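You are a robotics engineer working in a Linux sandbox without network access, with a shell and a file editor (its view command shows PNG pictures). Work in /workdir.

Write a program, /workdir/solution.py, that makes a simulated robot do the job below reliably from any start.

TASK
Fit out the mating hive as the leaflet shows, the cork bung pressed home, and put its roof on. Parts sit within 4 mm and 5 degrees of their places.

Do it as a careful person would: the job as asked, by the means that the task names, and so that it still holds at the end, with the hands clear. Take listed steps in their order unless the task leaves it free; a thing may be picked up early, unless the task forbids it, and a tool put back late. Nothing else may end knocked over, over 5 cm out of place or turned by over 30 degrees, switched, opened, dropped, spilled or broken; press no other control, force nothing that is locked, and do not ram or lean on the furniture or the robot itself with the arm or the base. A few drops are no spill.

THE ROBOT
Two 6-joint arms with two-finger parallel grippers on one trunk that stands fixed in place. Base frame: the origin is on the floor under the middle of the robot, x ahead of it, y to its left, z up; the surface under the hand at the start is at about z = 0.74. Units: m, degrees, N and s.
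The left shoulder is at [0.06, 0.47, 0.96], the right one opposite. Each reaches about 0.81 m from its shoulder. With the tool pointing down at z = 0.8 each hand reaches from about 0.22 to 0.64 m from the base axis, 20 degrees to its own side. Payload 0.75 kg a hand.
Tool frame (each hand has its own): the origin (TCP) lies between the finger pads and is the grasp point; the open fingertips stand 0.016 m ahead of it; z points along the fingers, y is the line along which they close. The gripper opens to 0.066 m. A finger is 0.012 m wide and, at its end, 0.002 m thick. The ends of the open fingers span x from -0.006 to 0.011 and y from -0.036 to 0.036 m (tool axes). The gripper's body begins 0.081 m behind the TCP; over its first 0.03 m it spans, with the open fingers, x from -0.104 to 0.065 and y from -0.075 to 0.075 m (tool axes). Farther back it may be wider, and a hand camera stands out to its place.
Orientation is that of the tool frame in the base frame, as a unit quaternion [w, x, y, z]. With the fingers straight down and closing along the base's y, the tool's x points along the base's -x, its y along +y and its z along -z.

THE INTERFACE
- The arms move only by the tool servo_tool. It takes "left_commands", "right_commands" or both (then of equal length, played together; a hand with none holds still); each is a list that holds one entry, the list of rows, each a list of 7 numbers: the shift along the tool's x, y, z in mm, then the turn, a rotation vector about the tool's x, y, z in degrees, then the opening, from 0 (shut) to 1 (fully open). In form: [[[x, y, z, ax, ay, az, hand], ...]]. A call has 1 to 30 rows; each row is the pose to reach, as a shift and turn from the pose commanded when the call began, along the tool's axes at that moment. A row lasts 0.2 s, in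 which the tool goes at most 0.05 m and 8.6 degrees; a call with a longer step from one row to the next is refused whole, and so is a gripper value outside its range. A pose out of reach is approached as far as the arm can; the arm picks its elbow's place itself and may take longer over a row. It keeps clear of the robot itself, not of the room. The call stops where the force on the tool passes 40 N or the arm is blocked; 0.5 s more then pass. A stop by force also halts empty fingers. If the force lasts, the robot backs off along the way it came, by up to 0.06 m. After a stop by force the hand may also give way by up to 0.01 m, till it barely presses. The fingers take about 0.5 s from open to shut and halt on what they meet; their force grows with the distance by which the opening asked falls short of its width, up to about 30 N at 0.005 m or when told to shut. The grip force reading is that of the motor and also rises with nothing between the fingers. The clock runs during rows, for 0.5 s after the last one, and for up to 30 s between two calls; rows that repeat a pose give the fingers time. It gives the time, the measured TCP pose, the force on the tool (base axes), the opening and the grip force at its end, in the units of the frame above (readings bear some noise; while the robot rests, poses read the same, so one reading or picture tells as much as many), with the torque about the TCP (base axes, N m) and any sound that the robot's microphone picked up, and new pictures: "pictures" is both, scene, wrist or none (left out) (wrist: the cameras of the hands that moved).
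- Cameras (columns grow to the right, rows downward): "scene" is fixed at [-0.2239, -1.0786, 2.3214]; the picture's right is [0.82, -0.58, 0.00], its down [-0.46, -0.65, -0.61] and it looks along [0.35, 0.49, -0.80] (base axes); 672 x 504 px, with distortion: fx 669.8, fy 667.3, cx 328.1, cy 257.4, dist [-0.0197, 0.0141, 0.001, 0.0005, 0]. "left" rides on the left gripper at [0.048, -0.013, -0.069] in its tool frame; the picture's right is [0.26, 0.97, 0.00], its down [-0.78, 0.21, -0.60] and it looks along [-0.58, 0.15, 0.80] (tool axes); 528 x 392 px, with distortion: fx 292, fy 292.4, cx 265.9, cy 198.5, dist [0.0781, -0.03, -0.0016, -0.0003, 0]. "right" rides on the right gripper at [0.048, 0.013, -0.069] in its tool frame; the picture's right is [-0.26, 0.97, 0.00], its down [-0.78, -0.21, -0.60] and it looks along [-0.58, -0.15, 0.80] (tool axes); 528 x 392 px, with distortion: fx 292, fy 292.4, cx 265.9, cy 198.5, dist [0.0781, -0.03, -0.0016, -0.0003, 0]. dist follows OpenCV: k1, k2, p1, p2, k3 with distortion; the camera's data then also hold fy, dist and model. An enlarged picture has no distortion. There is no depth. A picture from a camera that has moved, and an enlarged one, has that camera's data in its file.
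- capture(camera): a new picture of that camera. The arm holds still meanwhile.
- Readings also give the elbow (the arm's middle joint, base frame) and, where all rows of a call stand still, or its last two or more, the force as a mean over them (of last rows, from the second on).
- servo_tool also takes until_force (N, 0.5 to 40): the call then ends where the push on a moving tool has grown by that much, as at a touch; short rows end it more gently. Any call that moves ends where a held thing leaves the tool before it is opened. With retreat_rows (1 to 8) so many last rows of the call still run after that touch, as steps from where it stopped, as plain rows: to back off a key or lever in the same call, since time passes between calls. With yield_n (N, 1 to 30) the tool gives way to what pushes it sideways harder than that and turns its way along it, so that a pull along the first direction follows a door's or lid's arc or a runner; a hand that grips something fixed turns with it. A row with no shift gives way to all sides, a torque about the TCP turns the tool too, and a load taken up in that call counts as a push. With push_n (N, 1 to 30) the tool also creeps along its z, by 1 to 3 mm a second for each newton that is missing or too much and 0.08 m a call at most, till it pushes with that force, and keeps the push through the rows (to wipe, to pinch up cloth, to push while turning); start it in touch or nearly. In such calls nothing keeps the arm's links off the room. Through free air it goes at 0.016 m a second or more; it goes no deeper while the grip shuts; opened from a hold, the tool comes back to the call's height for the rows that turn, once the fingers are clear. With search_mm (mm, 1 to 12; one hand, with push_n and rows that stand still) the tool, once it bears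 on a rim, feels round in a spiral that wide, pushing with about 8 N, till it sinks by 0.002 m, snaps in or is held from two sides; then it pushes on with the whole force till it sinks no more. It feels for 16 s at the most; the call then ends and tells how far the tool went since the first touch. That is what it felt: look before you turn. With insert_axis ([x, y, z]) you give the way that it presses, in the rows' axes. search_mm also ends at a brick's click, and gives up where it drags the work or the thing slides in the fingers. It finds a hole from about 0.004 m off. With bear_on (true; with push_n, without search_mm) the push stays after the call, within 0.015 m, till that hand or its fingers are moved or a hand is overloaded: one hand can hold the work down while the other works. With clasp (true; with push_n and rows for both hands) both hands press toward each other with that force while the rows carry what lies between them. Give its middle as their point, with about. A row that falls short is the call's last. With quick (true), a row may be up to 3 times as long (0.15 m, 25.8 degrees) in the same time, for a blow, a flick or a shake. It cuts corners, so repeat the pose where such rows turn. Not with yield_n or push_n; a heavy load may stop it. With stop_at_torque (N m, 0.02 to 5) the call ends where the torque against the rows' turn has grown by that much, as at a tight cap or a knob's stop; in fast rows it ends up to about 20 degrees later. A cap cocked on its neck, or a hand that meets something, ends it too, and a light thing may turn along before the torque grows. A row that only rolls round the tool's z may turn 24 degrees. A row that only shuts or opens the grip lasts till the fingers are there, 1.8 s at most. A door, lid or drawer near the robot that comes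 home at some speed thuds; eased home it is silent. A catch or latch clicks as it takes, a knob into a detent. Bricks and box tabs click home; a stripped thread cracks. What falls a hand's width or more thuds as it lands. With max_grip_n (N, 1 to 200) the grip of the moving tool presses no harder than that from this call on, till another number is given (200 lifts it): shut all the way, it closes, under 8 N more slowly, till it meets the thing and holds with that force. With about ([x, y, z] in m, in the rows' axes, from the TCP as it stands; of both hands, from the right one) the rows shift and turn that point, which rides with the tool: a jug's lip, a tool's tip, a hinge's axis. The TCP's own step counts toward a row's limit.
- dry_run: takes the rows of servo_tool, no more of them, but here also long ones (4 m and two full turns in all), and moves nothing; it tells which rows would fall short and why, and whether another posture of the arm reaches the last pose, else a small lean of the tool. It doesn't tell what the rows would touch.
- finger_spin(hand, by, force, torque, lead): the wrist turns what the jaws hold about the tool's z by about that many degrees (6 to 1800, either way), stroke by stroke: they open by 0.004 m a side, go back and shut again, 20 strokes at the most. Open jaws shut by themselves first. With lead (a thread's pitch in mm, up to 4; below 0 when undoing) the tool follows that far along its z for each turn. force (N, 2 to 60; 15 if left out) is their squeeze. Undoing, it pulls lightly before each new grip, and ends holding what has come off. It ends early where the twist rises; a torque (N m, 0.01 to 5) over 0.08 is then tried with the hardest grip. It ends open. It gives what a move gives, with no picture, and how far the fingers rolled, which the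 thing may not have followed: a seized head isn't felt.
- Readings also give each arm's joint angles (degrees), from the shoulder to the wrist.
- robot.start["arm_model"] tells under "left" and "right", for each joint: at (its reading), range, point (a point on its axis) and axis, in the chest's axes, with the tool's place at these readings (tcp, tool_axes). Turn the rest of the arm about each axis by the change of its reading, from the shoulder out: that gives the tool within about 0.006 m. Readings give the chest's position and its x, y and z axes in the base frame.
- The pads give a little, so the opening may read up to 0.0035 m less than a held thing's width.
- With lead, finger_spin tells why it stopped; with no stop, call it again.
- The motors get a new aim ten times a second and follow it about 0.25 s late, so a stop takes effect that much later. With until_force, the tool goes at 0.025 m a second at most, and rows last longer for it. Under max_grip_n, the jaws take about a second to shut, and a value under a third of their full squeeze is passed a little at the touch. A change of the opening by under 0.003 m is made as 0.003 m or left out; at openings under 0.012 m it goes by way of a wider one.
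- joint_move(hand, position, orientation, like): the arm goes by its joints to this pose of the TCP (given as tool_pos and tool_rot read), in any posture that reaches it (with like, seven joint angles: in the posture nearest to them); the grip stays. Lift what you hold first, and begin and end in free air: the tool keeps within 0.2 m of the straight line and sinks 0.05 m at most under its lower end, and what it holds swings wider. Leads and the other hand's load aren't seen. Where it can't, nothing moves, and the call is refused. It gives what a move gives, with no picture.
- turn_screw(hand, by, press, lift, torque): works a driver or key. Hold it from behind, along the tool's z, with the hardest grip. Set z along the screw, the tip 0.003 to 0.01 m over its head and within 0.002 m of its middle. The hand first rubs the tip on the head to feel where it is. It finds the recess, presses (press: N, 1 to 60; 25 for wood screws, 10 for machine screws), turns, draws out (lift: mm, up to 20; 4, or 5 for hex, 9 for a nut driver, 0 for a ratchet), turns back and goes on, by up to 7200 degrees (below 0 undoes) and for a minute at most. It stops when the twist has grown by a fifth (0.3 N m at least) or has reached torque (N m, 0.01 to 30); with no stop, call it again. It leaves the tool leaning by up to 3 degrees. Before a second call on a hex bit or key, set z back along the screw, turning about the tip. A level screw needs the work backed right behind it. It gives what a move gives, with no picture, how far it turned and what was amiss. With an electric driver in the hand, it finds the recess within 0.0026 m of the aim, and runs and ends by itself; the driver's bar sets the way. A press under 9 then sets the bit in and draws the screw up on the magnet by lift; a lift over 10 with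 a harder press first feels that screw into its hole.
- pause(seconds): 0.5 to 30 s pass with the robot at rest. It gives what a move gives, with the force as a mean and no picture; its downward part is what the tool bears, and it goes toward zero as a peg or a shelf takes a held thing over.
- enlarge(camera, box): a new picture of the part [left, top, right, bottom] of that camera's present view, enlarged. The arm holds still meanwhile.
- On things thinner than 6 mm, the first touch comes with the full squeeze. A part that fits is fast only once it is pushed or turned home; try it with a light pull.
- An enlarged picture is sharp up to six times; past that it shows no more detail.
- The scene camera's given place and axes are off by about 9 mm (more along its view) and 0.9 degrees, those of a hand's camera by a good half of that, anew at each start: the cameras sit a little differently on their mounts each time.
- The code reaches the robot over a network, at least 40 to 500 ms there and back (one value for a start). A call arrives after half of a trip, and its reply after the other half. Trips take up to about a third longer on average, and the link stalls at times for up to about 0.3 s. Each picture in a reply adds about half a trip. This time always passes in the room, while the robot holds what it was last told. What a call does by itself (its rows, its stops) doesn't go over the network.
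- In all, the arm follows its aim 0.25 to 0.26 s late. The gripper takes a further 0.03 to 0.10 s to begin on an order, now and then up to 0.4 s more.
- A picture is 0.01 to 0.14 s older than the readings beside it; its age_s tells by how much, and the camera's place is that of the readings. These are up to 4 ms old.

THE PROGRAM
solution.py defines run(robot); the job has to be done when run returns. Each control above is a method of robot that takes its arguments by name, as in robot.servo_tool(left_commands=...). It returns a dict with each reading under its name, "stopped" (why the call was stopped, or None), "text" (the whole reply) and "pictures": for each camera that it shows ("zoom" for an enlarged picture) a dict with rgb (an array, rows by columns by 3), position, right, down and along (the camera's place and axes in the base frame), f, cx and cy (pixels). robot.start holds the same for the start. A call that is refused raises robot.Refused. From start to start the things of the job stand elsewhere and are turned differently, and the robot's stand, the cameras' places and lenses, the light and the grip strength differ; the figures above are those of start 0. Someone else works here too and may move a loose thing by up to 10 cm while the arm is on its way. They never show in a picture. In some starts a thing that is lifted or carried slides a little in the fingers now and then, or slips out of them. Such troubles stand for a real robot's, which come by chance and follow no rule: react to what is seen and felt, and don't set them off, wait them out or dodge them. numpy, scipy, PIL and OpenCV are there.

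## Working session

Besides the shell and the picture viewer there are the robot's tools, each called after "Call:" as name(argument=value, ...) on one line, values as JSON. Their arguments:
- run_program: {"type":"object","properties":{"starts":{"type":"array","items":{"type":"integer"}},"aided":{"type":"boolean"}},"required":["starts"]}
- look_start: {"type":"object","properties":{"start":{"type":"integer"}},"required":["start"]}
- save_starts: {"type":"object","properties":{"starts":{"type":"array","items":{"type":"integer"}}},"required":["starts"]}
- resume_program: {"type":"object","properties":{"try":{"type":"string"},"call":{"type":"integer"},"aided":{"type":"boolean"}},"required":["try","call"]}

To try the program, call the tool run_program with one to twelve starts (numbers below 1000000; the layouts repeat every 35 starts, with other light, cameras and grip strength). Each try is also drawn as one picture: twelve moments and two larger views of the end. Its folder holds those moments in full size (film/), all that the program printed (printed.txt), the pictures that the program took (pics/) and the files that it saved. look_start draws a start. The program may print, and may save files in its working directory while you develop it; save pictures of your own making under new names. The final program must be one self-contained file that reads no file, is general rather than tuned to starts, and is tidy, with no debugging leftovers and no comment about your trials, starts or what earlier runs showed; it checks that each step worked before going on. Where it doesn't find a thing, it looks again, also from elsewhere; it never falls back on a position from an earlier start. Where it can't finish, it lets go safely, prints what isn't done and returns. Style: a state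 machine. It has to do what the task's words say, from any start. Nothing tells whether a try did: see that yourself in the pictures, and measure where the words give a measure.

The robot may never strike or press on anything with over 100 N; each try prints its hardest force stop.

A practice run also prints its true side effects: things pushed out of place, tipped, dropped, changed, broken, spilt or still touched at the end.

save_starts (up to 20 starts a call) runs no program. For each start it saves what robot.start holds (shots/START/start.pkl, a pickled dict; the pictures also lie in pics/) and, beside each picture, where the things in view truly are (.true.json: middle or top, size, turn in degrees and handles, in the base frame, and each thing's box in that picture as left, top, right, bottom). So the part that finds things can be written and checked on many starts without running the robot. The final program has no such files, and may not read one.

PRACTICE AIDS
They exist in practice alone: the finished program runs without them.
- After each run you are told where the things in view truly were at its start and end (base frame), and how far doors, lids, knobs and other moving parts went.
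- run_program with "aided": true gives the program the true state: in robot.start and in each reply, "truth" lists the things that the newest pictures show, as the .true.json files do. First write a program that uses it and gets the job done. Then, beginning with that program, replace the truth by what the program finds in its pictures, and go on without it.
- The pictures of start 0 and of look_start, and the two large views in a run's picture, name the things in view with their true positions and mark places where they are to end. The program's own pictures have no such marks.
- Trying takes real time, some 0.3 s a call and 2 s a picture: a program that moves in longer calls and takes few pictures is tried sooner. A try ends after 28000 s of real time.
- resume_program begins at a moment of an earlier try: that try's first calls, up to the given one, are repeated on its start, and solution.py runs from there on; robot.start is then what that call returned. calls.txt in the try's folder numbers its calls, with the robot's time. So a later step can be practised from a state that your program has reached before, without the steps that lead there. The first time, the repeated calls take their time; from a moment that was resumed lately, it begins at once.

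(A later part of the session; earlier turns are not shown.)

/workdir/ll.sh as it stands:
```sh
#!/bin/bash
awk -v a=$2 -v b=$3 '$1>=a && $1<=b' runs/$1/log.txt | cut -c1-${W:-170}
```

```bash
cd /workdir && ./ll.sh 015_start80 385 500 | grep -v "settle\|swing" | cut -c1-150 | head -64
```

```text
 385  815.5     jaws right 0 -> 48.7 force 32.7 
 388  818.9   pic 131 right slide True 0.74/3 0.74/0 len 369 moved [ 0.1  1.5 -0.4  0.1 -0.1 -0.4] vs truth [ 1.5 -3.3 -0.5] tilt 71/71
 388  818.9   in hand [-1.4  0.  -0.5 -0.2 -0.1  0.4] 
 388  818.9 == carry slide 
 390  828.8 == insert slide 
 392  830.2   pic 132 left block True 0.65/2 0.65/2 len 1274 moved [-0.9  1.4 -1.3  0.1  0.2  0.2] vs truth [ 1.2 -2.9  0.5] tilt 0/0
 392  830.2   pic 132 left slide True 0.71/0 0.70/0 len 481 moved [-0.1 -0.6 -0.3 -0.3 -0.  -0.2] vs truth [ 0.6 -2.2  0.5] tilt 1/0
 393  830.2   pic 133 right block True 0.73/1 0.73/0 len 706 moved [ 0.6  0.4  0.1  0.1 -0.1  0. ] vs truth [ 1.3 -3.1  0.5] tilt 0/0
 393  830.2   pic 133 right slide True 0.75/5 0.75/0 len 385 moved [ 0.   0.  -0.  -0.   0.  -0.1] vs truth [-0.  -1.6  0.4] tilt 1/0
 400  841.5   lower 23.5 height 23.5 at [ 0.3 -1.1 23.3 -0.1 -0.3 -0. ] 
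 401  841.5   pic 134 left block True 0.64/0 0.64/0 len 1266 moved [ 0.   0.2 -0.1  0.   0.   0. ] vs truth [ 1.3 -3.2  0.5] tilt 0/0
 401  841.5   pic 134 left slide True 0.72/0 0.71/0 len 410 moved [ 0.1  0.2 -0.2  0.1 -0.1 -0. ] vs truth [ 0.8 -2.3  0.7] tilt 0/1
 402  841.5   pic 135 right block True 0.73/0 0.73/0 len 648 moved [ 0.1 -0.2  0.  -0.  -0.  -0. ] vs truth [ 1.3 -3.1  0.5] tilt 0/0
 402  841.5   pic 135 right slide True 0.76/5 0.76/0 len 387 moved [ 0.  0.  0. -0.  0. -0.] vs truth [ 0.1 -1.9  0.3] tilt 0/0
 403  845.5   lower -1.5 height 0.5 at [ 0.3 -0.1  0.5 -0.  -0.  -0.2] 
 403  845.5   gate 30.5 True height 0.5 at [ 0.3 -0.1  0.5 -0.  -0.  -0.2] (3.8s)
 403  845.5 == release slide 
 404  847.6     jaws right 55 -> 54.8 force 0.1 
 407  852.7     jaws right 66 -> 65.8 force 0.0 
 408  852.7   pic 136 right block True 0.72/2 0.72/0 len 747 moved [ 0.4 -0.3  0.1 -0.  -0.1 -0.1] vs truth [ 1.2 -3.2  0.5] tilt 0/0
 408  852.7   pic 136 right slide True 0.71/7 0.74/2 len 416 moved [ 0.4 -2.2 -0.2  1.9 -0.3 -0.3] vs truth [-0.9 -2.7 -0.2] tilt 4/2
 409  852.7   pic 137 left block True 0.66/2 0.66/0 len 1124 moved [ 0.2 -0.4 -0.  -0.   0.  -0.1] vs truth [ 1.2 -3.2  0.5] tilt 0/0
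 409  852.7   pic 137 left slide True 0.63/1 0.73/1 len 420 moved [-0.   3.1  0.8  2.   0.1  0.1] vs truth [ 0.7 -3.2  0.2] tilt 4/4
 409  852.7 RELEASED slide off [ 0.4  0.8  0.7  3.8 -0.1 -0.1] TRUE [ 0.5 -1.5 -0. ] tilt 4 yaw 0 
 409  852.7 PLAN slide 8.8 R35>block R4>box (4.9s)
 409  852.7 == reach slide 
 411  861.1   pic 138 right block True 0.73/1 0.73/0 len 918 moved [ 0.   0.  -0.  -0.  -0.  -0.1] vs truth [ 1.2 -3.2  0.5] tilt 0/0
 411  861.1   pic 138 right slide True 0.75/1 0.75/0 len 431 moved [-0.4  0.2  0.4  0.2 -0.2  0. ] vs truth [ 0.8 -2.7  0.5] tilt 4/4
 411  861.1 == grasp slide 
 413  863.6   pic 139 right slide True 0.72/0 0.72/0 len 416 moved [-0.   0.   0.   0.1 -0.  -0. ] vs truth [ 0.8 -2.7  0.6] tilt 4/4
 415  867.7     jaws right 0 -> 48.7 force 33.5 
 418  871.2   pic 140 right slide True 0.75/0 0.75/0 len 365 moved [-0.1  0.2  0.2 -0.   0.1  0. ] vs truth [ 0.3 -2.2  0.4] tilt 4/4
 418  871.2   in hand [-0.1 -0.  -0.3 -0.1  0.  -0.1] 
 418  871.2 == carry slide 
 420  875.3 == insert slide 
 422  876.7   pic 141 left block True 0.65/2 0.65/0 len 1259 moved [-0.1  0.6  0.   0.   0.   0. ] vs truth [ 1.3 -2.2  0.5] tilt 0/0
 422  876.7   pic 141 left slide True 0.70/0 0.69/0 len 493 moved [-0.2 -0.9  0.  -0.3  0.1  0.1] vs truth [ 0.4 -2.5 -0.1] tilt 1/0
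 423  876.7   pic 142 right block True 0.74/1 0.74/0 len 661 moved [ 0.4  0.3  0.2  0.  -0.  -0.1] vs truth [ 1.3 -2.3  0.5] tilt 0/0
 423  876.7   pic 142 right slide True 0.75/4 0.75/0 len 365 moved [-0.  0. -0. -0.  0. -0.] vs truth [-0.2 -2.   0.2] tilt 1/0
 425  881.3   lower 23.5 height 23.0 at [ 0.6  0.1 22.9  0.1 -0.2 -0.2] 
 426  881.3   pic 143 left block True 0.65/1 0.65/0 len 1261 moved [ 0.   0.1  0.   0.   0.  -0. ] vs truth [ 1.3 -2.3  0.5] tilt 0/0
 426  881.3   pic 143 left slide True 0.68/0 0.70/0 len 432 moved [ 0.1 -0.   0.2  0.1 -0.1 -0. ] vs truth [ 0.5 -2.8  0.6] tilt 0/1
 427  881.3   pic 144 right block True 0.75/1 0.75/0 len 631 moved [ 0.1 -0.2 -0.1 -0.  -0.  -0. ] vs truth [ 1.3 -2.3  0.5] tilt 0/0
 427  881.3   pic 144 right slide True 0.76/4 0.76/0 len 365 moved [-0.  0. -0. -0.  0.  0.] vs truth [-0.6 -2.4  0.8] tilt 0/0
 428  885.1   lower -1.5 height 1.0 at [ 0.7 -1.9  0.9 -0.2 -0.2 -0. ] 
 428  885.1   gate 30.5 True height 1.0 at [ 0.7 -1.9  0.9 -0.2 -0.2 -0. ] (3.0s)
 428  885.1 == release slide 
 429  887.2     jaws right 55 -> 54.8 force 0.1 
 432  891.9     jaws right 66 -> 65.8 force 0.1 
 433  891.9   pic 145 right block True 0.72/2 0.72/0 len 747 moved [ 0.5 -0.5 -0.1 -0.  -0.1 -0. ] vs truth [ 2.2 -3.3  0.5] tilt 0/0
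 433  891.9   pic 145 right slide True 0.74/1 0.74/0 len 431 moved [ 0.6 -0.8  0.2  0.7 -0.  -0. ] vs truth [ 1.3 -2.7 -0.5] tilt 0/1
 434  891.9   pic 146 left block True 0.67/3 0.66/0 len 1181 moved [ 0.  -0.5 -0.2 -0.   0.  -0. ] vs truth [ 2.2 -3.3  0.5] tilt 0/0
 434  891.9   pic 146 left slide True 0.71/1 0.72/0 len 412 moved [ 0.1 -0.1  0.3 -0.2 -0.1  0. ] vs truth [ 1.3 -2.7 -0.1] tilt 0/1
 434  891.9 RELEASED slide off [ 0.6 -0.9  0.5  0.5 -0.1  0. ] TRUE [ 0.5 -0.3  1. ] tilt 0 yaw 0 
 434  891.9 PLAN slide 2.3 R4>box 
 434  891.9 == reach slide 
 437  901.3   pic 147 right block True 0.72/2 0.72/1 len 600 moved [ 0.3  0.2  0.4  0.1  0.  -0.1] vs truth [ 2.2 -3.3  0.5] tilt 0/0
 437  901.3   pic 147 right slide True 0.68/0 0.67/0 len 353 moved [ 0.   0.1  0.1  0.  -0.  -0. ] vs truth [ 1.3 -2.8 -0.1] tilt 0/1
 437  901.3 == grasp slide 
 439  903.9   pic 148 right slide True 0.64/1 0.64/0 len 349 moved [-0.1  0.   0.2  0.   0.1 -0. ] vs truth [ 1.3 -2.7 -0. ] tilt 0/1
 443  909.9     jaws right 0 -> 14.8 force 33.2 
 446  913.4   pic 149 right slide True 0.73/2 0.73/0 len 343 moved [-0.3 -0.5 -0.1  0.5  0.2  0.2] vs truth [ 1.8 -3.2  0.9] tilt 1/1
 446  913.4   in hand [-1.2 -0.1  0.2  0.2  0.5 -0.1] 
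 446  913.4 == carry slide 
```

```bash
cd /workdir && ./ll.sh 015_start80 447 520 | grep -v "settle\|swing\|  box " | grep -v " box True"| cut -c1-150 | head -44; grep -h -B8 "== carry roof" runs/015*/log.txt | grep "jaws" | awk '{print $7}' | sort | uniq -c
```

```text
 450  938.9 == insert slide 
 452  940.3   pic 150 left slide True 0.78/4 0.78/3 len 410 moved [ 1.6 -1.8 -0.8 -0.6 -0.3  0. ] vs truth [ 2.3 -2.5 -0.4] tilt 0/1
 453  940.3   pic 151 right slide True 0.70/5 0.69/0 len 343 moved [-0.2  0.2  0.   0.1  0.   0.1] vs truth [ 3.6 -2.8 -0.8] tilt 0/1
 456  945.0   pic 152 left slide True 0.78/1 0.78/1 len 403 moved [ 0.1 -0.1  0.   0.1  0.   0. ] vs truth [ 2.1 -2.7 -0.6] tilt 1/0
 457  945.0   pic 153 right slide True 0.69/5 0.70/0 len 341 moved [-0.1  0.1  0.   0.1  0.   0. ] vs truth [ 2.8 -3.2 -0.9] tilt 1/0
 461  950.7   pic 154 left slide True 0.78/1 0.78/1 len 403 moved [ 0.2 -0.   0.   0.1  0.   0.1] vs truth [ 2.3 -2.3  0. ] tilt 1/0
 462  950.7   pic 155 right slide True 0.71/6 0.69/0 len 339 moved [-0.1  0.1  0.   0.   0.   0. ] vs truth [ 3.7 -2.9 -0.2] tilt 1/0
 464  955.6   lower 110.0 height 110.2 at [  0.2  -4.8 110.1  -0.1  -0.1  -0.1] 
 465  955.6   pic 156 left slide True 0.76/1 0.76/0 len 351 moved [ 0.3  0.5 -0.4  0.3 -0.  -0.2] vs truth [ 1.7 -1.8 -0.7] tilt 0/0
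 466  955.6   pic 157 right slide True 0.70/2 0.70/0 len 343 moved [-0.2  0.2  0.1  0.1  0.   0.1] vs truth [ 3.3 -2.4 -0.3] tilt 0/0
 468  961.6   lower 62.5 height 62.4 at [-0.1 -4.9 62.4  0.1 -0.  -0.1] 
 468  961.6   gate 117.0 True height 62.4 at [-0.1 -4.9 62.4  0.1 -0.  -0.1] (7.0s)
 471  964.0   pic 158 left slide True 0.66/1 0.65/0 len 202 moved [ 0.2 -0.   0.4  0.1  0.   0. ] vs truth [ 1.5 -1.5 -0.1] tilt 0/0
 472  964.0   pic 159 right slide True 0.64/1 0.64/0 len 189 moved [-0.  0.  0. -0. -0.  0.] vs truth [ 3.  -2.2 -0.7] tilt 0/0
 474  968.8   lower 49.5 height 49.6 at [ 0.2  0.2 49.6  0.1 -0.1 -0. ] 
 475  968.8   pic 160 left slide True 0.62/1 0.62/0 len 171 moved [-0.   0.3  0.5 -0.2  0.1  0.1] vs truth [ 2.  -1.9 -0.4] tilt 0/0
 476  968.8   pic 161 right slide True 0.64/2 0.43/2 len 169 moved [-0.1 -0.2  0.  -0.1 -0.   0.1] vs truth [ 3.4 -1.7  0.1] tilt 0/0
 478  974.8   lower -1.5 height 0.5 at [-0.1  0.4  0.5  0.1  0.   0. ] 
 478  974.8   gate 56.5 True height 0.5 at [-0.1  0.4  0.5  0.1  0.   0. ] (3.3s)
 478  974.8 == release slide 
 479  976.9     jaws right 21 -> 20.9 force 0.1 
 482  981.8     jaws right 66 -> 66.1 force 0.0 
 482  981.8 == recover slide Lost(slide)
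 484  986.6 == seek slide 
 486  993.1   pic 162 right slide True 0.66/0 0.66/0 len 416 moved [ 0.2 -1.1  0.4  0.9  0.3  0.1] vs truth [ 2.5 -3.2 -0.2] tilt 1/1
 486  993.1 PLAN slide 0.0 R24>box 
 486  993.1 STAGE None 
 486  993.1 PLAN slide 0.0 R24>box 
 486  993.1 == reach slide 
 488  998.2   pic 163 right slide True 0.65/1 0.64/0 len 339 moved [ 0.4 -0.2  0.3  0.  -0.3 -0.1] vs truth [ 2.6 -3.3  0.1] tilt 1/1
 488  998.2 == grasp slide 
 490 1000.6   pic 164 right slide True 0.68/1 0.68/0 len 326 moved [ 0.1  0.2 -0.   0.2 -0.1 -0.1] vs truth [ 2.6 -3.3  0. ] tilt 1/1
 494 1006.6     jaws right 0 -> 14.8 force 33.4 
 497 1011.4   pic 165 right slide True 0.71/2 0.70/0 len 302 moved [ 0.9  1.   0.5  0.3 -0.5 -0. ] vs truth [ 2.8 -2.1 -0.2] tilt 1/1
 497 1011.4   in hand [-0.7 -0.2 -0.1  0.5 -0.3 -0.2] 
 497 1011.4 == carry slide 
 499 1017.4 == insert slide 
 501 1018.8   pic 166 left slide True 0.67/2 0.67/0 len 424 moved [ 0.2 -1.9 -0.9 -0.2  0.  -0.4] vs truth [ 3.6 -3.4 -0.2] tilt 0/0
 502 1018.8   pic 167 right slide True 0.69/15 0.67/0 len 310 moved [-0.   0.2  0.1 -0.2  0.   0. ] vs truth [ 2.3 -3.6 -0.6] tilt 0/0
 509 1028.4   pic 168 left slide True 0.66/0 0.66/0 len 424 moved [-0.1  0.1 -0.1  0.   0.1  0. ] vs truth [ 3.9 -3.3 -0.4] tilt 1/0
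 510 1028.4   pic 169 right slide True 0.68/15 0.69/0 len 310 moved [ 0.   0.1  0.1 -0.1 -0.   0. ] vs truth [ 1.9 -3.9 -0.6] tilt 1/0
 516 1038.2   lower 110.0 height 111.0 at [  0.8  -4.6 110.9   0.2   0.   -0.1] 
 517 1038.2   pic 170 left slide True 0.65/0 0.65/0 len 375 moved [ 0.  -0.2 -0.3 -0.1  0.  -0.1] vs truth [ 4.1 -3.1  0.2] tilt 1/0
 518 1038.2   pic 171 right slide True 0.69/16 0.69/0 len 308 moved [-0.1  0.1  0.1 -0.1  0.   0. ] vs truth [ 2.7 -4.3 -1. ] tilt 1/0
     15 15.6
     17 15.7
      1 59.6
```

```bash
cd /workdir; ls; wc -l src/*.py
```

```text
build.py
dev
lg.sh
ll.sh
mont.py
pics
pics.py
runs
shots
show2.py
show_truth.py
showtag.py
sm.py
solution.py
src
start0
   220 src/a_geometry.py
   124 src/b_parts.py
   220 src/c_vision.py
   134 src/d_belief.py
   301 src/e_arm.py
   245 src/f_cell.py
   217 src/g_plan.py
   181 src/h_find.py
   313 src/j_job.py
  1955 total
```

```bash
cd /workdir; cat src/a_geometry.py src/b_parts.py
```

```text
"""Fit out the mating hive.

Every part is a small solid model that is found, and then followed, by matching its edges in the
pictures. One Kalman filter holds the poses of the parts together with the errors of the arms and
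cameras. A state machine takes the leaflet's steps in order and looks at the result of each.
Lengths are in millimetres and angles in degrees, except in twists (exp6, log6), which use radians.
"""
from collections import namedtuple
from contextlib import suppress
from functools import lru_cache

import cv2
import numpy as np
from scipy.spatial import ConvexHull, cKDTree
from scipy.spatial.transform import Rotation

BENCH = 740.0
EYE4 = np.eye(4)
norm = np.linalg.norm

# How paints differ from the bench's wood in brightness, in red over green and in green over blue.
TINTS = {'wood': (0.15, -0.02, 0), 'green': (-0.25, -0.39, -0.07), 'zinc': (0.2, -0.23, -0.24), 'red': (-0.35, 0.07, -0.17),
         'white': (0.03, -0.17, -0.17), 'yellow': (0.03, -0.07, 0.45), 'orange': (-0.05, 0.27, 0.24)}


# ------------------------------------------------------------------------------------------ poses

def pose(position=(0, 0, 0), rotation=np.eye(3)):
    T = np.eye(4)
    T[:3, :3], T[:3, 3] = rotation, position
    return T


def shift(x=0.0, y=0.0, z=0.0):
    p = np.stack(np.broadcast_arrays(x, y, z), -1)
    T = np.tile(EYE4, p.shape[:-1] + (1, 1))
    T[..., :3, 3] = p
    return T


def turn(axis, angle):
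    a = np.radians(angle)
    i, j = {'x': (1, 2), 'y': (2, 0), 'z': (0, 1)}[axis]
    T = np.tile(EYE4, np.shape(a) + (1, 1))
    T[..., i, i] = T[..., j, j] = np.cos(a)
    T[..., j, i], T[..., i, j] = np.sin(a), -np.sin(a)
    return T


def inv(T):
    out = T.copy()
    out[..., :3, :3] = R = np.swapaxes(T[..., :3, :3], -1, -2)
    out[..., :3, 3:] = -R @ T[..., :3, 3:]
    return out


def apply(T, points):
    return np.asarray(points) @ np.swapaxes(T[..., :3, :3], -1, -2) + T[..., None, :3, 3]


def exp6(twist):
    return pose(twist[:3], Rotation.from_rotvec(twist[3:]).as_matrix())


def log6(T):
    return np.r_[T[:3, 3], Rotation.from_matrix(T[:3, :3]).as_rotvec()]


def adjoint(T):
    R = T[:3, :3]
    return np.block([[R, np.cross(T[:3, 3], R.T).T], [np.zeros((3, 3)), R]])


def apart(A, B):
    """Distance and angle between two poses."""
    twist = log6(inv(A) @ B)
    return norm(twist[:3]), np.degrees(norm(twist[3:]))


def between(A, B, shares):
    twist = log6(inv(A) @ B)
    return np.array([A @ exp6(twist * share) for share in shares])


def spread(length, angle):
    """Covariance of a twist from standard deviations (one for all axes, or one for each)."""
    return np.diag(np.r_[np.ones(3) * length, np.ones(3) * np.radians(angle)] ** 2)


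def grid(*axes):
    return [a.ravel() for a in np.meshgrid(*axes, indexing='ij')]


# ----------------------------------------------------------------------------------------- solids

def cuboid(x0, x1, y0, y1, z0, z1):
    return np.stack(grid((x0, x1), (y0, y1), (z0, z1)), 1).astype(float)


def circle(radius, z, x=0.0, y=0.0):
    a = np.arange(24) * np.pi / 12
    return np.c_[x + radius * np.cos(a), y + radius * np.sin(a), np.full(24, z)]


def lathe(*radii_and_heights):
    return np.vstack([circle(r, z) for r, z in radii_and_heights])


def prism(outline, axis, *levels):
    return np.vstack([np.insert(np.array(outline, float), axis, level, axis=1) for level in levels])


class Shape:
    """A union of convex solids, each given as (corners, paint), and closed marks as (points, normal).

    It keeps sample points along those edges that can show in a picture. A 'plain' solid shows none,
    a 'black' one only its outline."""

    def __init__(self, solids, marks=(), gap=2.5):
        hulls = [ConvexHull(corners) for corners, _ in solids]
        planes = [np.unique(hull.equations.round(5), axis=0) for hull in hulls]
        self.solids, self.marks, self.planes = solids, marks, np.vstack(planes)
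        self.first = np.cumsum([0] + [len(p) for p in planes[:-1]])
        self.corners = np.vstack([corners for corners, _ in solids])
        self.low, self.high = self.corners.min(0), self.corners.max(0)
        self.middle, self.radius = (self.low + self.high) / 2, norm(self.high - self.low) / 2
        edges = []
        for k, hull in enumerate(hulls):
            normal = hull.equations[:, :3]
            for f, (triangle, neighbours) in enumerate(zip(hull.simplices, hull.neighbors)):
                edges += [(*hull.points[np.delete(triangle, m)].ravel(), *normal[f], *normal[g], k)
                          for m, g in enumerate(neighbours) if g > f and normal[f] @ normal[g] < 0.9999]
        for points, normal in marks:
            edges += [(*a, *b, *normal, *normal, -1) for a, b in zip(points, np.roll(points, 1, axis=0))]
        edges = np.array(edges)
        count = np.maximum(1, np.round(norm(edges[:, 3:6] - edges[:, :3], axis=1) / gap)).astype(int)
        share = np.concatenate([(np.arange(n) + 0.5) / n for n in count])
        edges, count = np.repeat(edges, count, axis=0), np.repeat(count, count)
        run, n1, n2, solid = edges[:, 3:6] - edges[:, :3], edges[:, 6:9], edges[:, 9:12], edges[:, 12].astype(int)
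        points = edges[:, :3] + share[:, None] * run
        paint = np.array([name for _, name in solids] + ['mark'])

        def neighbour(side):
            depth = self.depths(points + 0.15 * side)
            depth[solid >= 0, solid[solid >= 0]] = 1
            return depth.min(1) < 0, paint[depth.argmin(1)] == paint[solid]

        (covered, _), (in1, like1), (in2, like2) = neighbour(n1 + n2), neighbour(n1 - n2), neighbour(n2 - n1)
        seam = ~covered & (in1 & like1 | in2 & like2)
        keep = ((solid < 0) | ~(seam | in1 & in2)) & (paint[solid] != 'plain')
        self.points, self.n1, self.n2 = points[keep], n1[keep], n2[keep]
        self.tangents = (run / norm(run, axis=1, keepdims=True))[keep]
        self.lengths = (norm(run, axis=1) / count)[keep]
        self.rounded = (((n1 * n2).sum(1) > 0.94) & (solid >= 0) | (paint[solid] == 'black'))[keep]
        cell = min(14.0, self.radius / 4)
        self.probes = points[np.unique(np.round(points / cell), axis=0, return_index=True)[1]]

    def spots(self):
        """For each paint of known colour, a dozen points inside the solids that bear it."""
        inside = {}
        for corners, paint in self.solids:
            inside.setdefault(paint, []).extend((corners + corners.mean(0)) / 2)
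        return {paint: np.array(points)[np.linspace(0, len(points) - 1, 12).astype(int)]
                for paint, points in inside.items() if paint in TINTS}

    def depths(self, points):
        return np.maximum.reduceat(points @ self.planes[:, :3].T + self.planes[:, 3], self.first, axis=1)

    def distance(self, points, limit):
        """A lower bound of the points' distances from the shape; good up to the limit."""
        out = norm(np.maximum(np.maximum(self.low - points, points - self.high), 0), axis=-1)
        near = out < limit
        close = points[near]
        if len(close):
            inner = np.concatenate([self.depths(close[i:i + 4000]).min(1) for i in range(0, len(close), 4000)])
            out[near] = np.where(out[near] > 0, np.maximum(inner, out[near]), inner)
        return out

    def hides(self, points, eyes):
        """Whether the shape stands between each point and its eye."""
        ray = eyes - points
        length = norm(ray, axis=1, keepdims=True)
        ray = ray / length
        along = np.clip(((self.middle - points) * ray).sum(1, keepdims=True), 0, length)
        out = norm(points + along * ray - self.middle, axis=1) < self.radius
        if out.any():
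            slope = ray[out] @ self.planes[:, :3].T
            slope[np.abs(slope) < 1e-9] = 1e-9
            cut = -(points[out] @ self.planes[:, :3].T + self.planes[:, 3] + 0.1) / slope
            enter = np.maximum.reduceat(np.where(slope < 0, cut, 0.3), self.first, axis=1)
            leave = np.minimum.reduceat(np.where(slope > 0, cut, length[out]), self.first, axis=1)
            out[out] = (np.maximum(enter, 0.3) < leave).any(1)
        return out

    def showing(self, eye):
        """Indices of the edge samples that show from the eye."""
        front1, front2 = (((eye - self.points) * n).sum(1) > 0 for n in (self.n1, self.n2))
        index = np.flatnonzero(np.where(self.rounded, front1 ^ front2, front1 | front2))
        return index[~self.hides(self.points[index], eye)]


def hidden(points, eyes, bodies):
    """Whether any of the bodies, given as (shape, pose), stands between each point and its eye."""
    out = np.zeros(len(points), bool)
    for shape, T in bodies:
        back = inv(T)
        out |= shape.hides(apply(back, points), apply(back, eyes))
    return out


def clearance(points, radii, bodies, limit=30.0):
    """For each set of balls (the last axis but one) its least distance from the bodies, up to the limit."""
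    out = np.full(points.shape[:-2], limit)
    flat = points.reshape(-1, 3)
    low, high, reach = flat.min(0), flat.max(0), limit + np.max(radii)
    for shape, T in bodies:
        middle = apply(T, shape.middle)[0]
        if norm(middle - np.clip(middle, low, high)) < shape.radius + reach:
            out = np.minimum(out, (shape.distance(apply(inv(T), points), limit + radii) - radii).min(-1))
    return out


# ------------------------------------------------------------------------------------------ parts

UP, FRONT = (0, 0, 1), (0, -1, 0)
PINCH = shift(2.8, 0, 12)           # where the fingertips hold a thing, in the tool's frame
DOWN = turn('y', 180)               # the tool points down and closes along y
HALF_TURN, ROUND = turn('z', [0, 180]), turn('z', np.arange(0, 360, 15))
BAR_TOP = 123.4                     # of a frame that hangs in the box or in the stand
STAND_SLOTS, STAND_GATES = (75, 25, -25, -75), (110, 12.5)

Grip = namedtuple('Grip', 'tool width cost leeway', defaults=(0.0,))
Kind = namedtuple('Kind', 'shape symmetry grips rests gates berths falls', defaults=(EYE4[None], (), (EYE4,), (), (), ()))


def grips(point, heading, width, leans, cost=0.0, upright=0, cants=(0,)):
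    """Tool poses that pinch a point across the heading, leaning about the line of closing, or canted against it."""
    return [Grip(shift(*point) @ turn('z', heading) @ turn('y', lean) @ turn('x', cant) @ DOWN @ flip @ inv(PINCH), width,
                 cost + ((lean - upright) / 30) ** 2 + abs(cant) / 2) for lean in leans for cant in cants for flip in HALF_TURN]


def notched_rails(notches, end, foot):
    """The two rails, in the box and in the stand, whose notches take the frames' bars."""
    cuts = [-end] + sorted(x + side * 8.9 for x in notches for side in (-1, 1)) + [end]
    solids = []
    for side in (-1, 1):
        solids.append((cuboid(-end, end, side * 57.5, side * 65.6, foot, 111.6), 'wood'))
        for a, b in zip(cuts[::2], cuts[1::2]):
            tooth = [(a, 111.6), (b, 111.6), (b, 122), (b - 2.6 * (b < end), 124.5), (a + 2.6 * (a > -end), 124.5), (a, 122)]
            solids.append((prism(tooth, 1, side * 57.5, side * 65.6), 'wood'))
    return solids


def box_shape():
    solids = notched_rails((-79, -45, -11, 23), 104.2, 12) + [
        (cuboid(-108, 108, -99.5, 69.5, 0, 12), 'green'), (cuboid(35, 39, -57.5, 57.5, 70, 91.3), 'wood'),
        (cuboid(39, 96, -57.5, 57.5, 70, 77), 'wood')]
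    for s in (-1, 1):
        solids += [(cuboid(-108, 108, s * 65.6, s * 69.5, 12, 130.5), 'green'),
                   (cuboid(s * 104.2, s * 108, -65.6, 65.6, 12, 130.5), 'green'),
                   (cuboid(s * 96, s * 104.2, -57.5, 57.5, 12, 124.5), 'wood'),
                   (cuboid(-45 + s * 25.8, -45 + s * 31, -77, -69.5, 12, 70), 'rail'),
                   (cuboid(-45 + s * 20, -45 + s * 25.8, -77, -73.5, 12, 62), 'rail')]
        guide = [(23 + s * 2.4, 12), (23 + s * 7.4, 12), (23 + s * 7.4, 108), (23 + s * 2.4, 101)]
        solids += [(prism(guide, 1, side * 52.1, side * 57.5), 'wood') for side in (-1, 1)]
    label = prism([(22.5, 46), (68.5, 46), (68.5, 92), (22.5, 92)], 1, -69.5)
    return Shape(solids, [(label, FRONT)], 4)


def stand_shape():
    solids = notched_rails(STAND_SLOTS, 100, 94.3) + [(cuboid(-100, 100, -69.3, 69.3, 0, 7.7), 'wood')]
    for s in (-1, 1):
        solids.append((cuboid(-100, 100, s * 65.6, s * 69.5, 94.3, 124.5), 'wood'))
        solids += [(cuboid(end * 85.2, end * 100, s * 58.2, s * 69.3, 7.7, 94.3), 'wood') for end in (-1, 1)]
    return Shape(solids, gap=4)


def feeder_shape():
    a = np.radians(np.arange(0, 91, 18))
    corner = np.c_[23.3 + 3.7 * np.cos(a), 52.3 + 3.7 * np.sin(a)]
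    solids = [(cuboid(-24.1, 24.1, -53.1, 53.1, 0, 4), 'white'), (cuboid(-24.1, 24.1, -1.9, 1.9, 4, 44), 'white')]
    for s in (-1, 1):
        end = np.vstack([corner[1:], corner[1:] * (-1, 1)]) * (1, s)
        solids += [(cuboid(s * 24.1, s * 27, -53.4, 53.4, 2, 44), 'white'), (prism(end, 2, 2, 44), 'white')]
    return Shape(solids)


def frame_shape():
    solids = [(cuboid(-7.9, 7.9, -64.3, 64.3, -11.2, 0), 'wood'), (cuboid(-5.6, 5.6, -48.7, 48.7, -100.3, -94.9), 'wood'),
              (cuboid(-1, 1, -43.3, 43.3, -94.9, -11.2), 'wax')]
    return Shape(solids + [(cuboid(-5.6, 5.6, s * 43.3, s * 48.7, -94.9, -11.2), 'wood') for s in (-1, 1)])


def catalogue():
    leans = (-45, -35, -24, -12, 0, 12, 24, 35, 45)
    one_way = (0, 12, 24, 35, 45, 55)
    bar = [grip for y in (0, -25, 25) for grip in grips((0, y, -4), 90, 15.8, leans, abs(y) / 40)]
    walls = [(x, 63.5 * s, 0) for x in (-62, -28, 6, 48, 75) for s in (-1, 1)] + [(102 * s, y, 90) for y in (-35, 0, 35) for s in (-1, 1)]
    wall = [grip for x, y, heading in walls for grip in grips((x, y, 118), heading, 12, (-45, -24, 0, 24, 45))]
    slots = [('stand', shift(x, 0, BAR_TOP), STAND_GATES) for x in STAND_SLOTS]
    plate = [(-22, 0), (22, 0), (24.9, 3), (24.9, 84), (-24.9, 84), (-24.9, 3)]
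    return {
        'box': Kind(box_shape(), grips=wall),
        'stand': Kind(stand_shape()),
        'block': Kind(Shape([(cuboid(-40, 40, -50, 50, 0, 4.5), 'wood'), (cuboid(-40, 40, 0, 50, 4.5, 35), 'wood'),
                             (cuboid(-40, 40, -42, -32.6, 4.5, 35), 'wood'), (cuboid(-40, 40, -27.4, -18, 4.5, 35), 'wood')],
                            [(circle(8.4, 35, 0, 25), UP)])),
        'feeder': Kind(feeder_shape(), HALF_TURN,
                       grips((0, 0, 35), 0, 3.8, leans) + grips((0, 0, 33), 90, 54, leans, 0.5), gates=(47.5,)),
        'float': Kind(Shape([(lathe((21, 0), (22, 1), (22, 7), (21, 8)), 'wood'), (lathe((7, 8), (7, 34), (5, 36)), 'wood')]),
                      ROUND, grips((0, 0, 26), 0, 14, one_way), gates=(40,)),
        'excluder': Kind(Shape([(cuboid(-7.9, 7.9, -64.3, 64.3, -11.2, 0), 'red'), (cuboid(-1.5, 1.5, -56, 56, -109, -11.2), 'steel')]),
                         HALF_TURN, bar, (), (110, 93.5, 18.5), slots),
        'frame': Kind(frame_shape(), HALF_TURN, bar, (), (107.5, 18.5), slots),
        'slide': Kind(Shape([(prism(plate, 1, -2.6, 0), 'yellow'), (cuboid(-7.7, 7.7, -25, -2.6, 67, 83), 'yellow')], gap=2),
                      grips=grips((0, -15, 75), 90, 15.6, (-65, -55, -45, -35, -24, -12, -4), upright=-20)
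                      + grips((0, -3, 66), 90, 49.8, (25, 35, 45, 55), 0.5, 35)
                      + grips((0, -3, 62), 90, 49.8, (70, 90, 110), 0.5, 75, (0, -10, 10, -20, 20)),
                      rests=(turn('x', 71.5), turn('x', -90)), falls=(turn('x', 41),), gates=(117, 56.5),
                      berths=[('block', shift(0, -30, 4.5) @ flip @ shift(y=1.3), (30.5,)) for flip in HALF_TURN]),
        'crown board': Kind(Shape([(cuboid(-103, 103, -64.5, 64.5, 0, 6), 'wood'), (cuboid(-7.3, 7.3, -20.8, 20.8, 6, 23.5), 'red')],
                                  [(circle(11.6, 6, 67.5), UP), (circle(7.6, 6, -62), UP)]),
                            grips=grips((0, 0, 15), 90, 14.6, leans) + grips((0, 0, 15), 0, 42, leans, 0.6), gates=(6,),
                            berths=[('stand', shift(x, 0, 124.5) @ turn('z', a), ()) for x in (-40, 0, 40) for a in (60, 90, 120)]),
        'cork': Kind(Shape([(lathe((10.5, 0), (11.5, 6)), 'plain'), (lathe((15, 6), (15, 20), (13, 22)), 'wood')], gap=2),
                     ROUND, grips((0, 0, 14.5), 0, 30, one_way), gates=(6,)),
        'cage': Kind(Shape([(lathe((6.8, 0), (6.8, 50)), 'orange'), (lathe((10.9, 50), (10.9, 65), (8.9, 67)), 'orange')], gap=2),
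                     ROUND, grips((0, 0, 58.5), 0, 21.8, one_way) + grips((0, 0, 58.5), 0, 21.8, (70, 85, 100), 3, 70), rests=(EYE4, turn('x', 85.3)), gates=(50,),
                     berths=[('block', shift(0, 25, 4.5), (30.5,))]),
        'roof': Kind(Shape([(cuboid(-120.5, 120.5, -81.8, 81.8, 37, 41.5), 'zinc'), (cuboid(-118, 118, -78, 78, 0, 37), 'skirt'),
                            (cuboid(-28.8, 28.8, -6.9, 6.9, 41.5, 62), 'red')], gap=4), HALF_TURN,
                     grips((0, 0, 52), 0, 13.8, leans) + grips((0, 0, 52), 90, 57.6, leans, 1.0), gates=(27, 9.5)),
    }


# The leaflet's steps: each part, what it goes into, and where. The box has the feeder at +x and its entrance at -y.
STEPS = [('feeder', 'box', shift(67.5, 0, 77.3)),
         ('float', 'feeder', shift(0, -27.6, 4.1)), ('float', 'feeder', shift(0, 27.6, 4.1)),
         ('excluder', 'box', shift(23, 0, BAR_TOP)),
         ('frame', 'box', shift(-11, 0, BAR_TOP)), ('frame', 'box', shift(-45, 0, BAR_TOP)), ('frame', 'box', shift(-79, 0, BAR_TOP)),
         ('slide', 'box', shift(-45, -70.2, 13.5)),
         ('crown board', 'box', shift(0, 0, 124.6)),
         ('cork', 'crown board', shift(67.5, 0, 0)), ('cage', 'crown board', shift(-62, 0, -44)),
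         ('roof', 'box', shift(0, 0, 121))]
```

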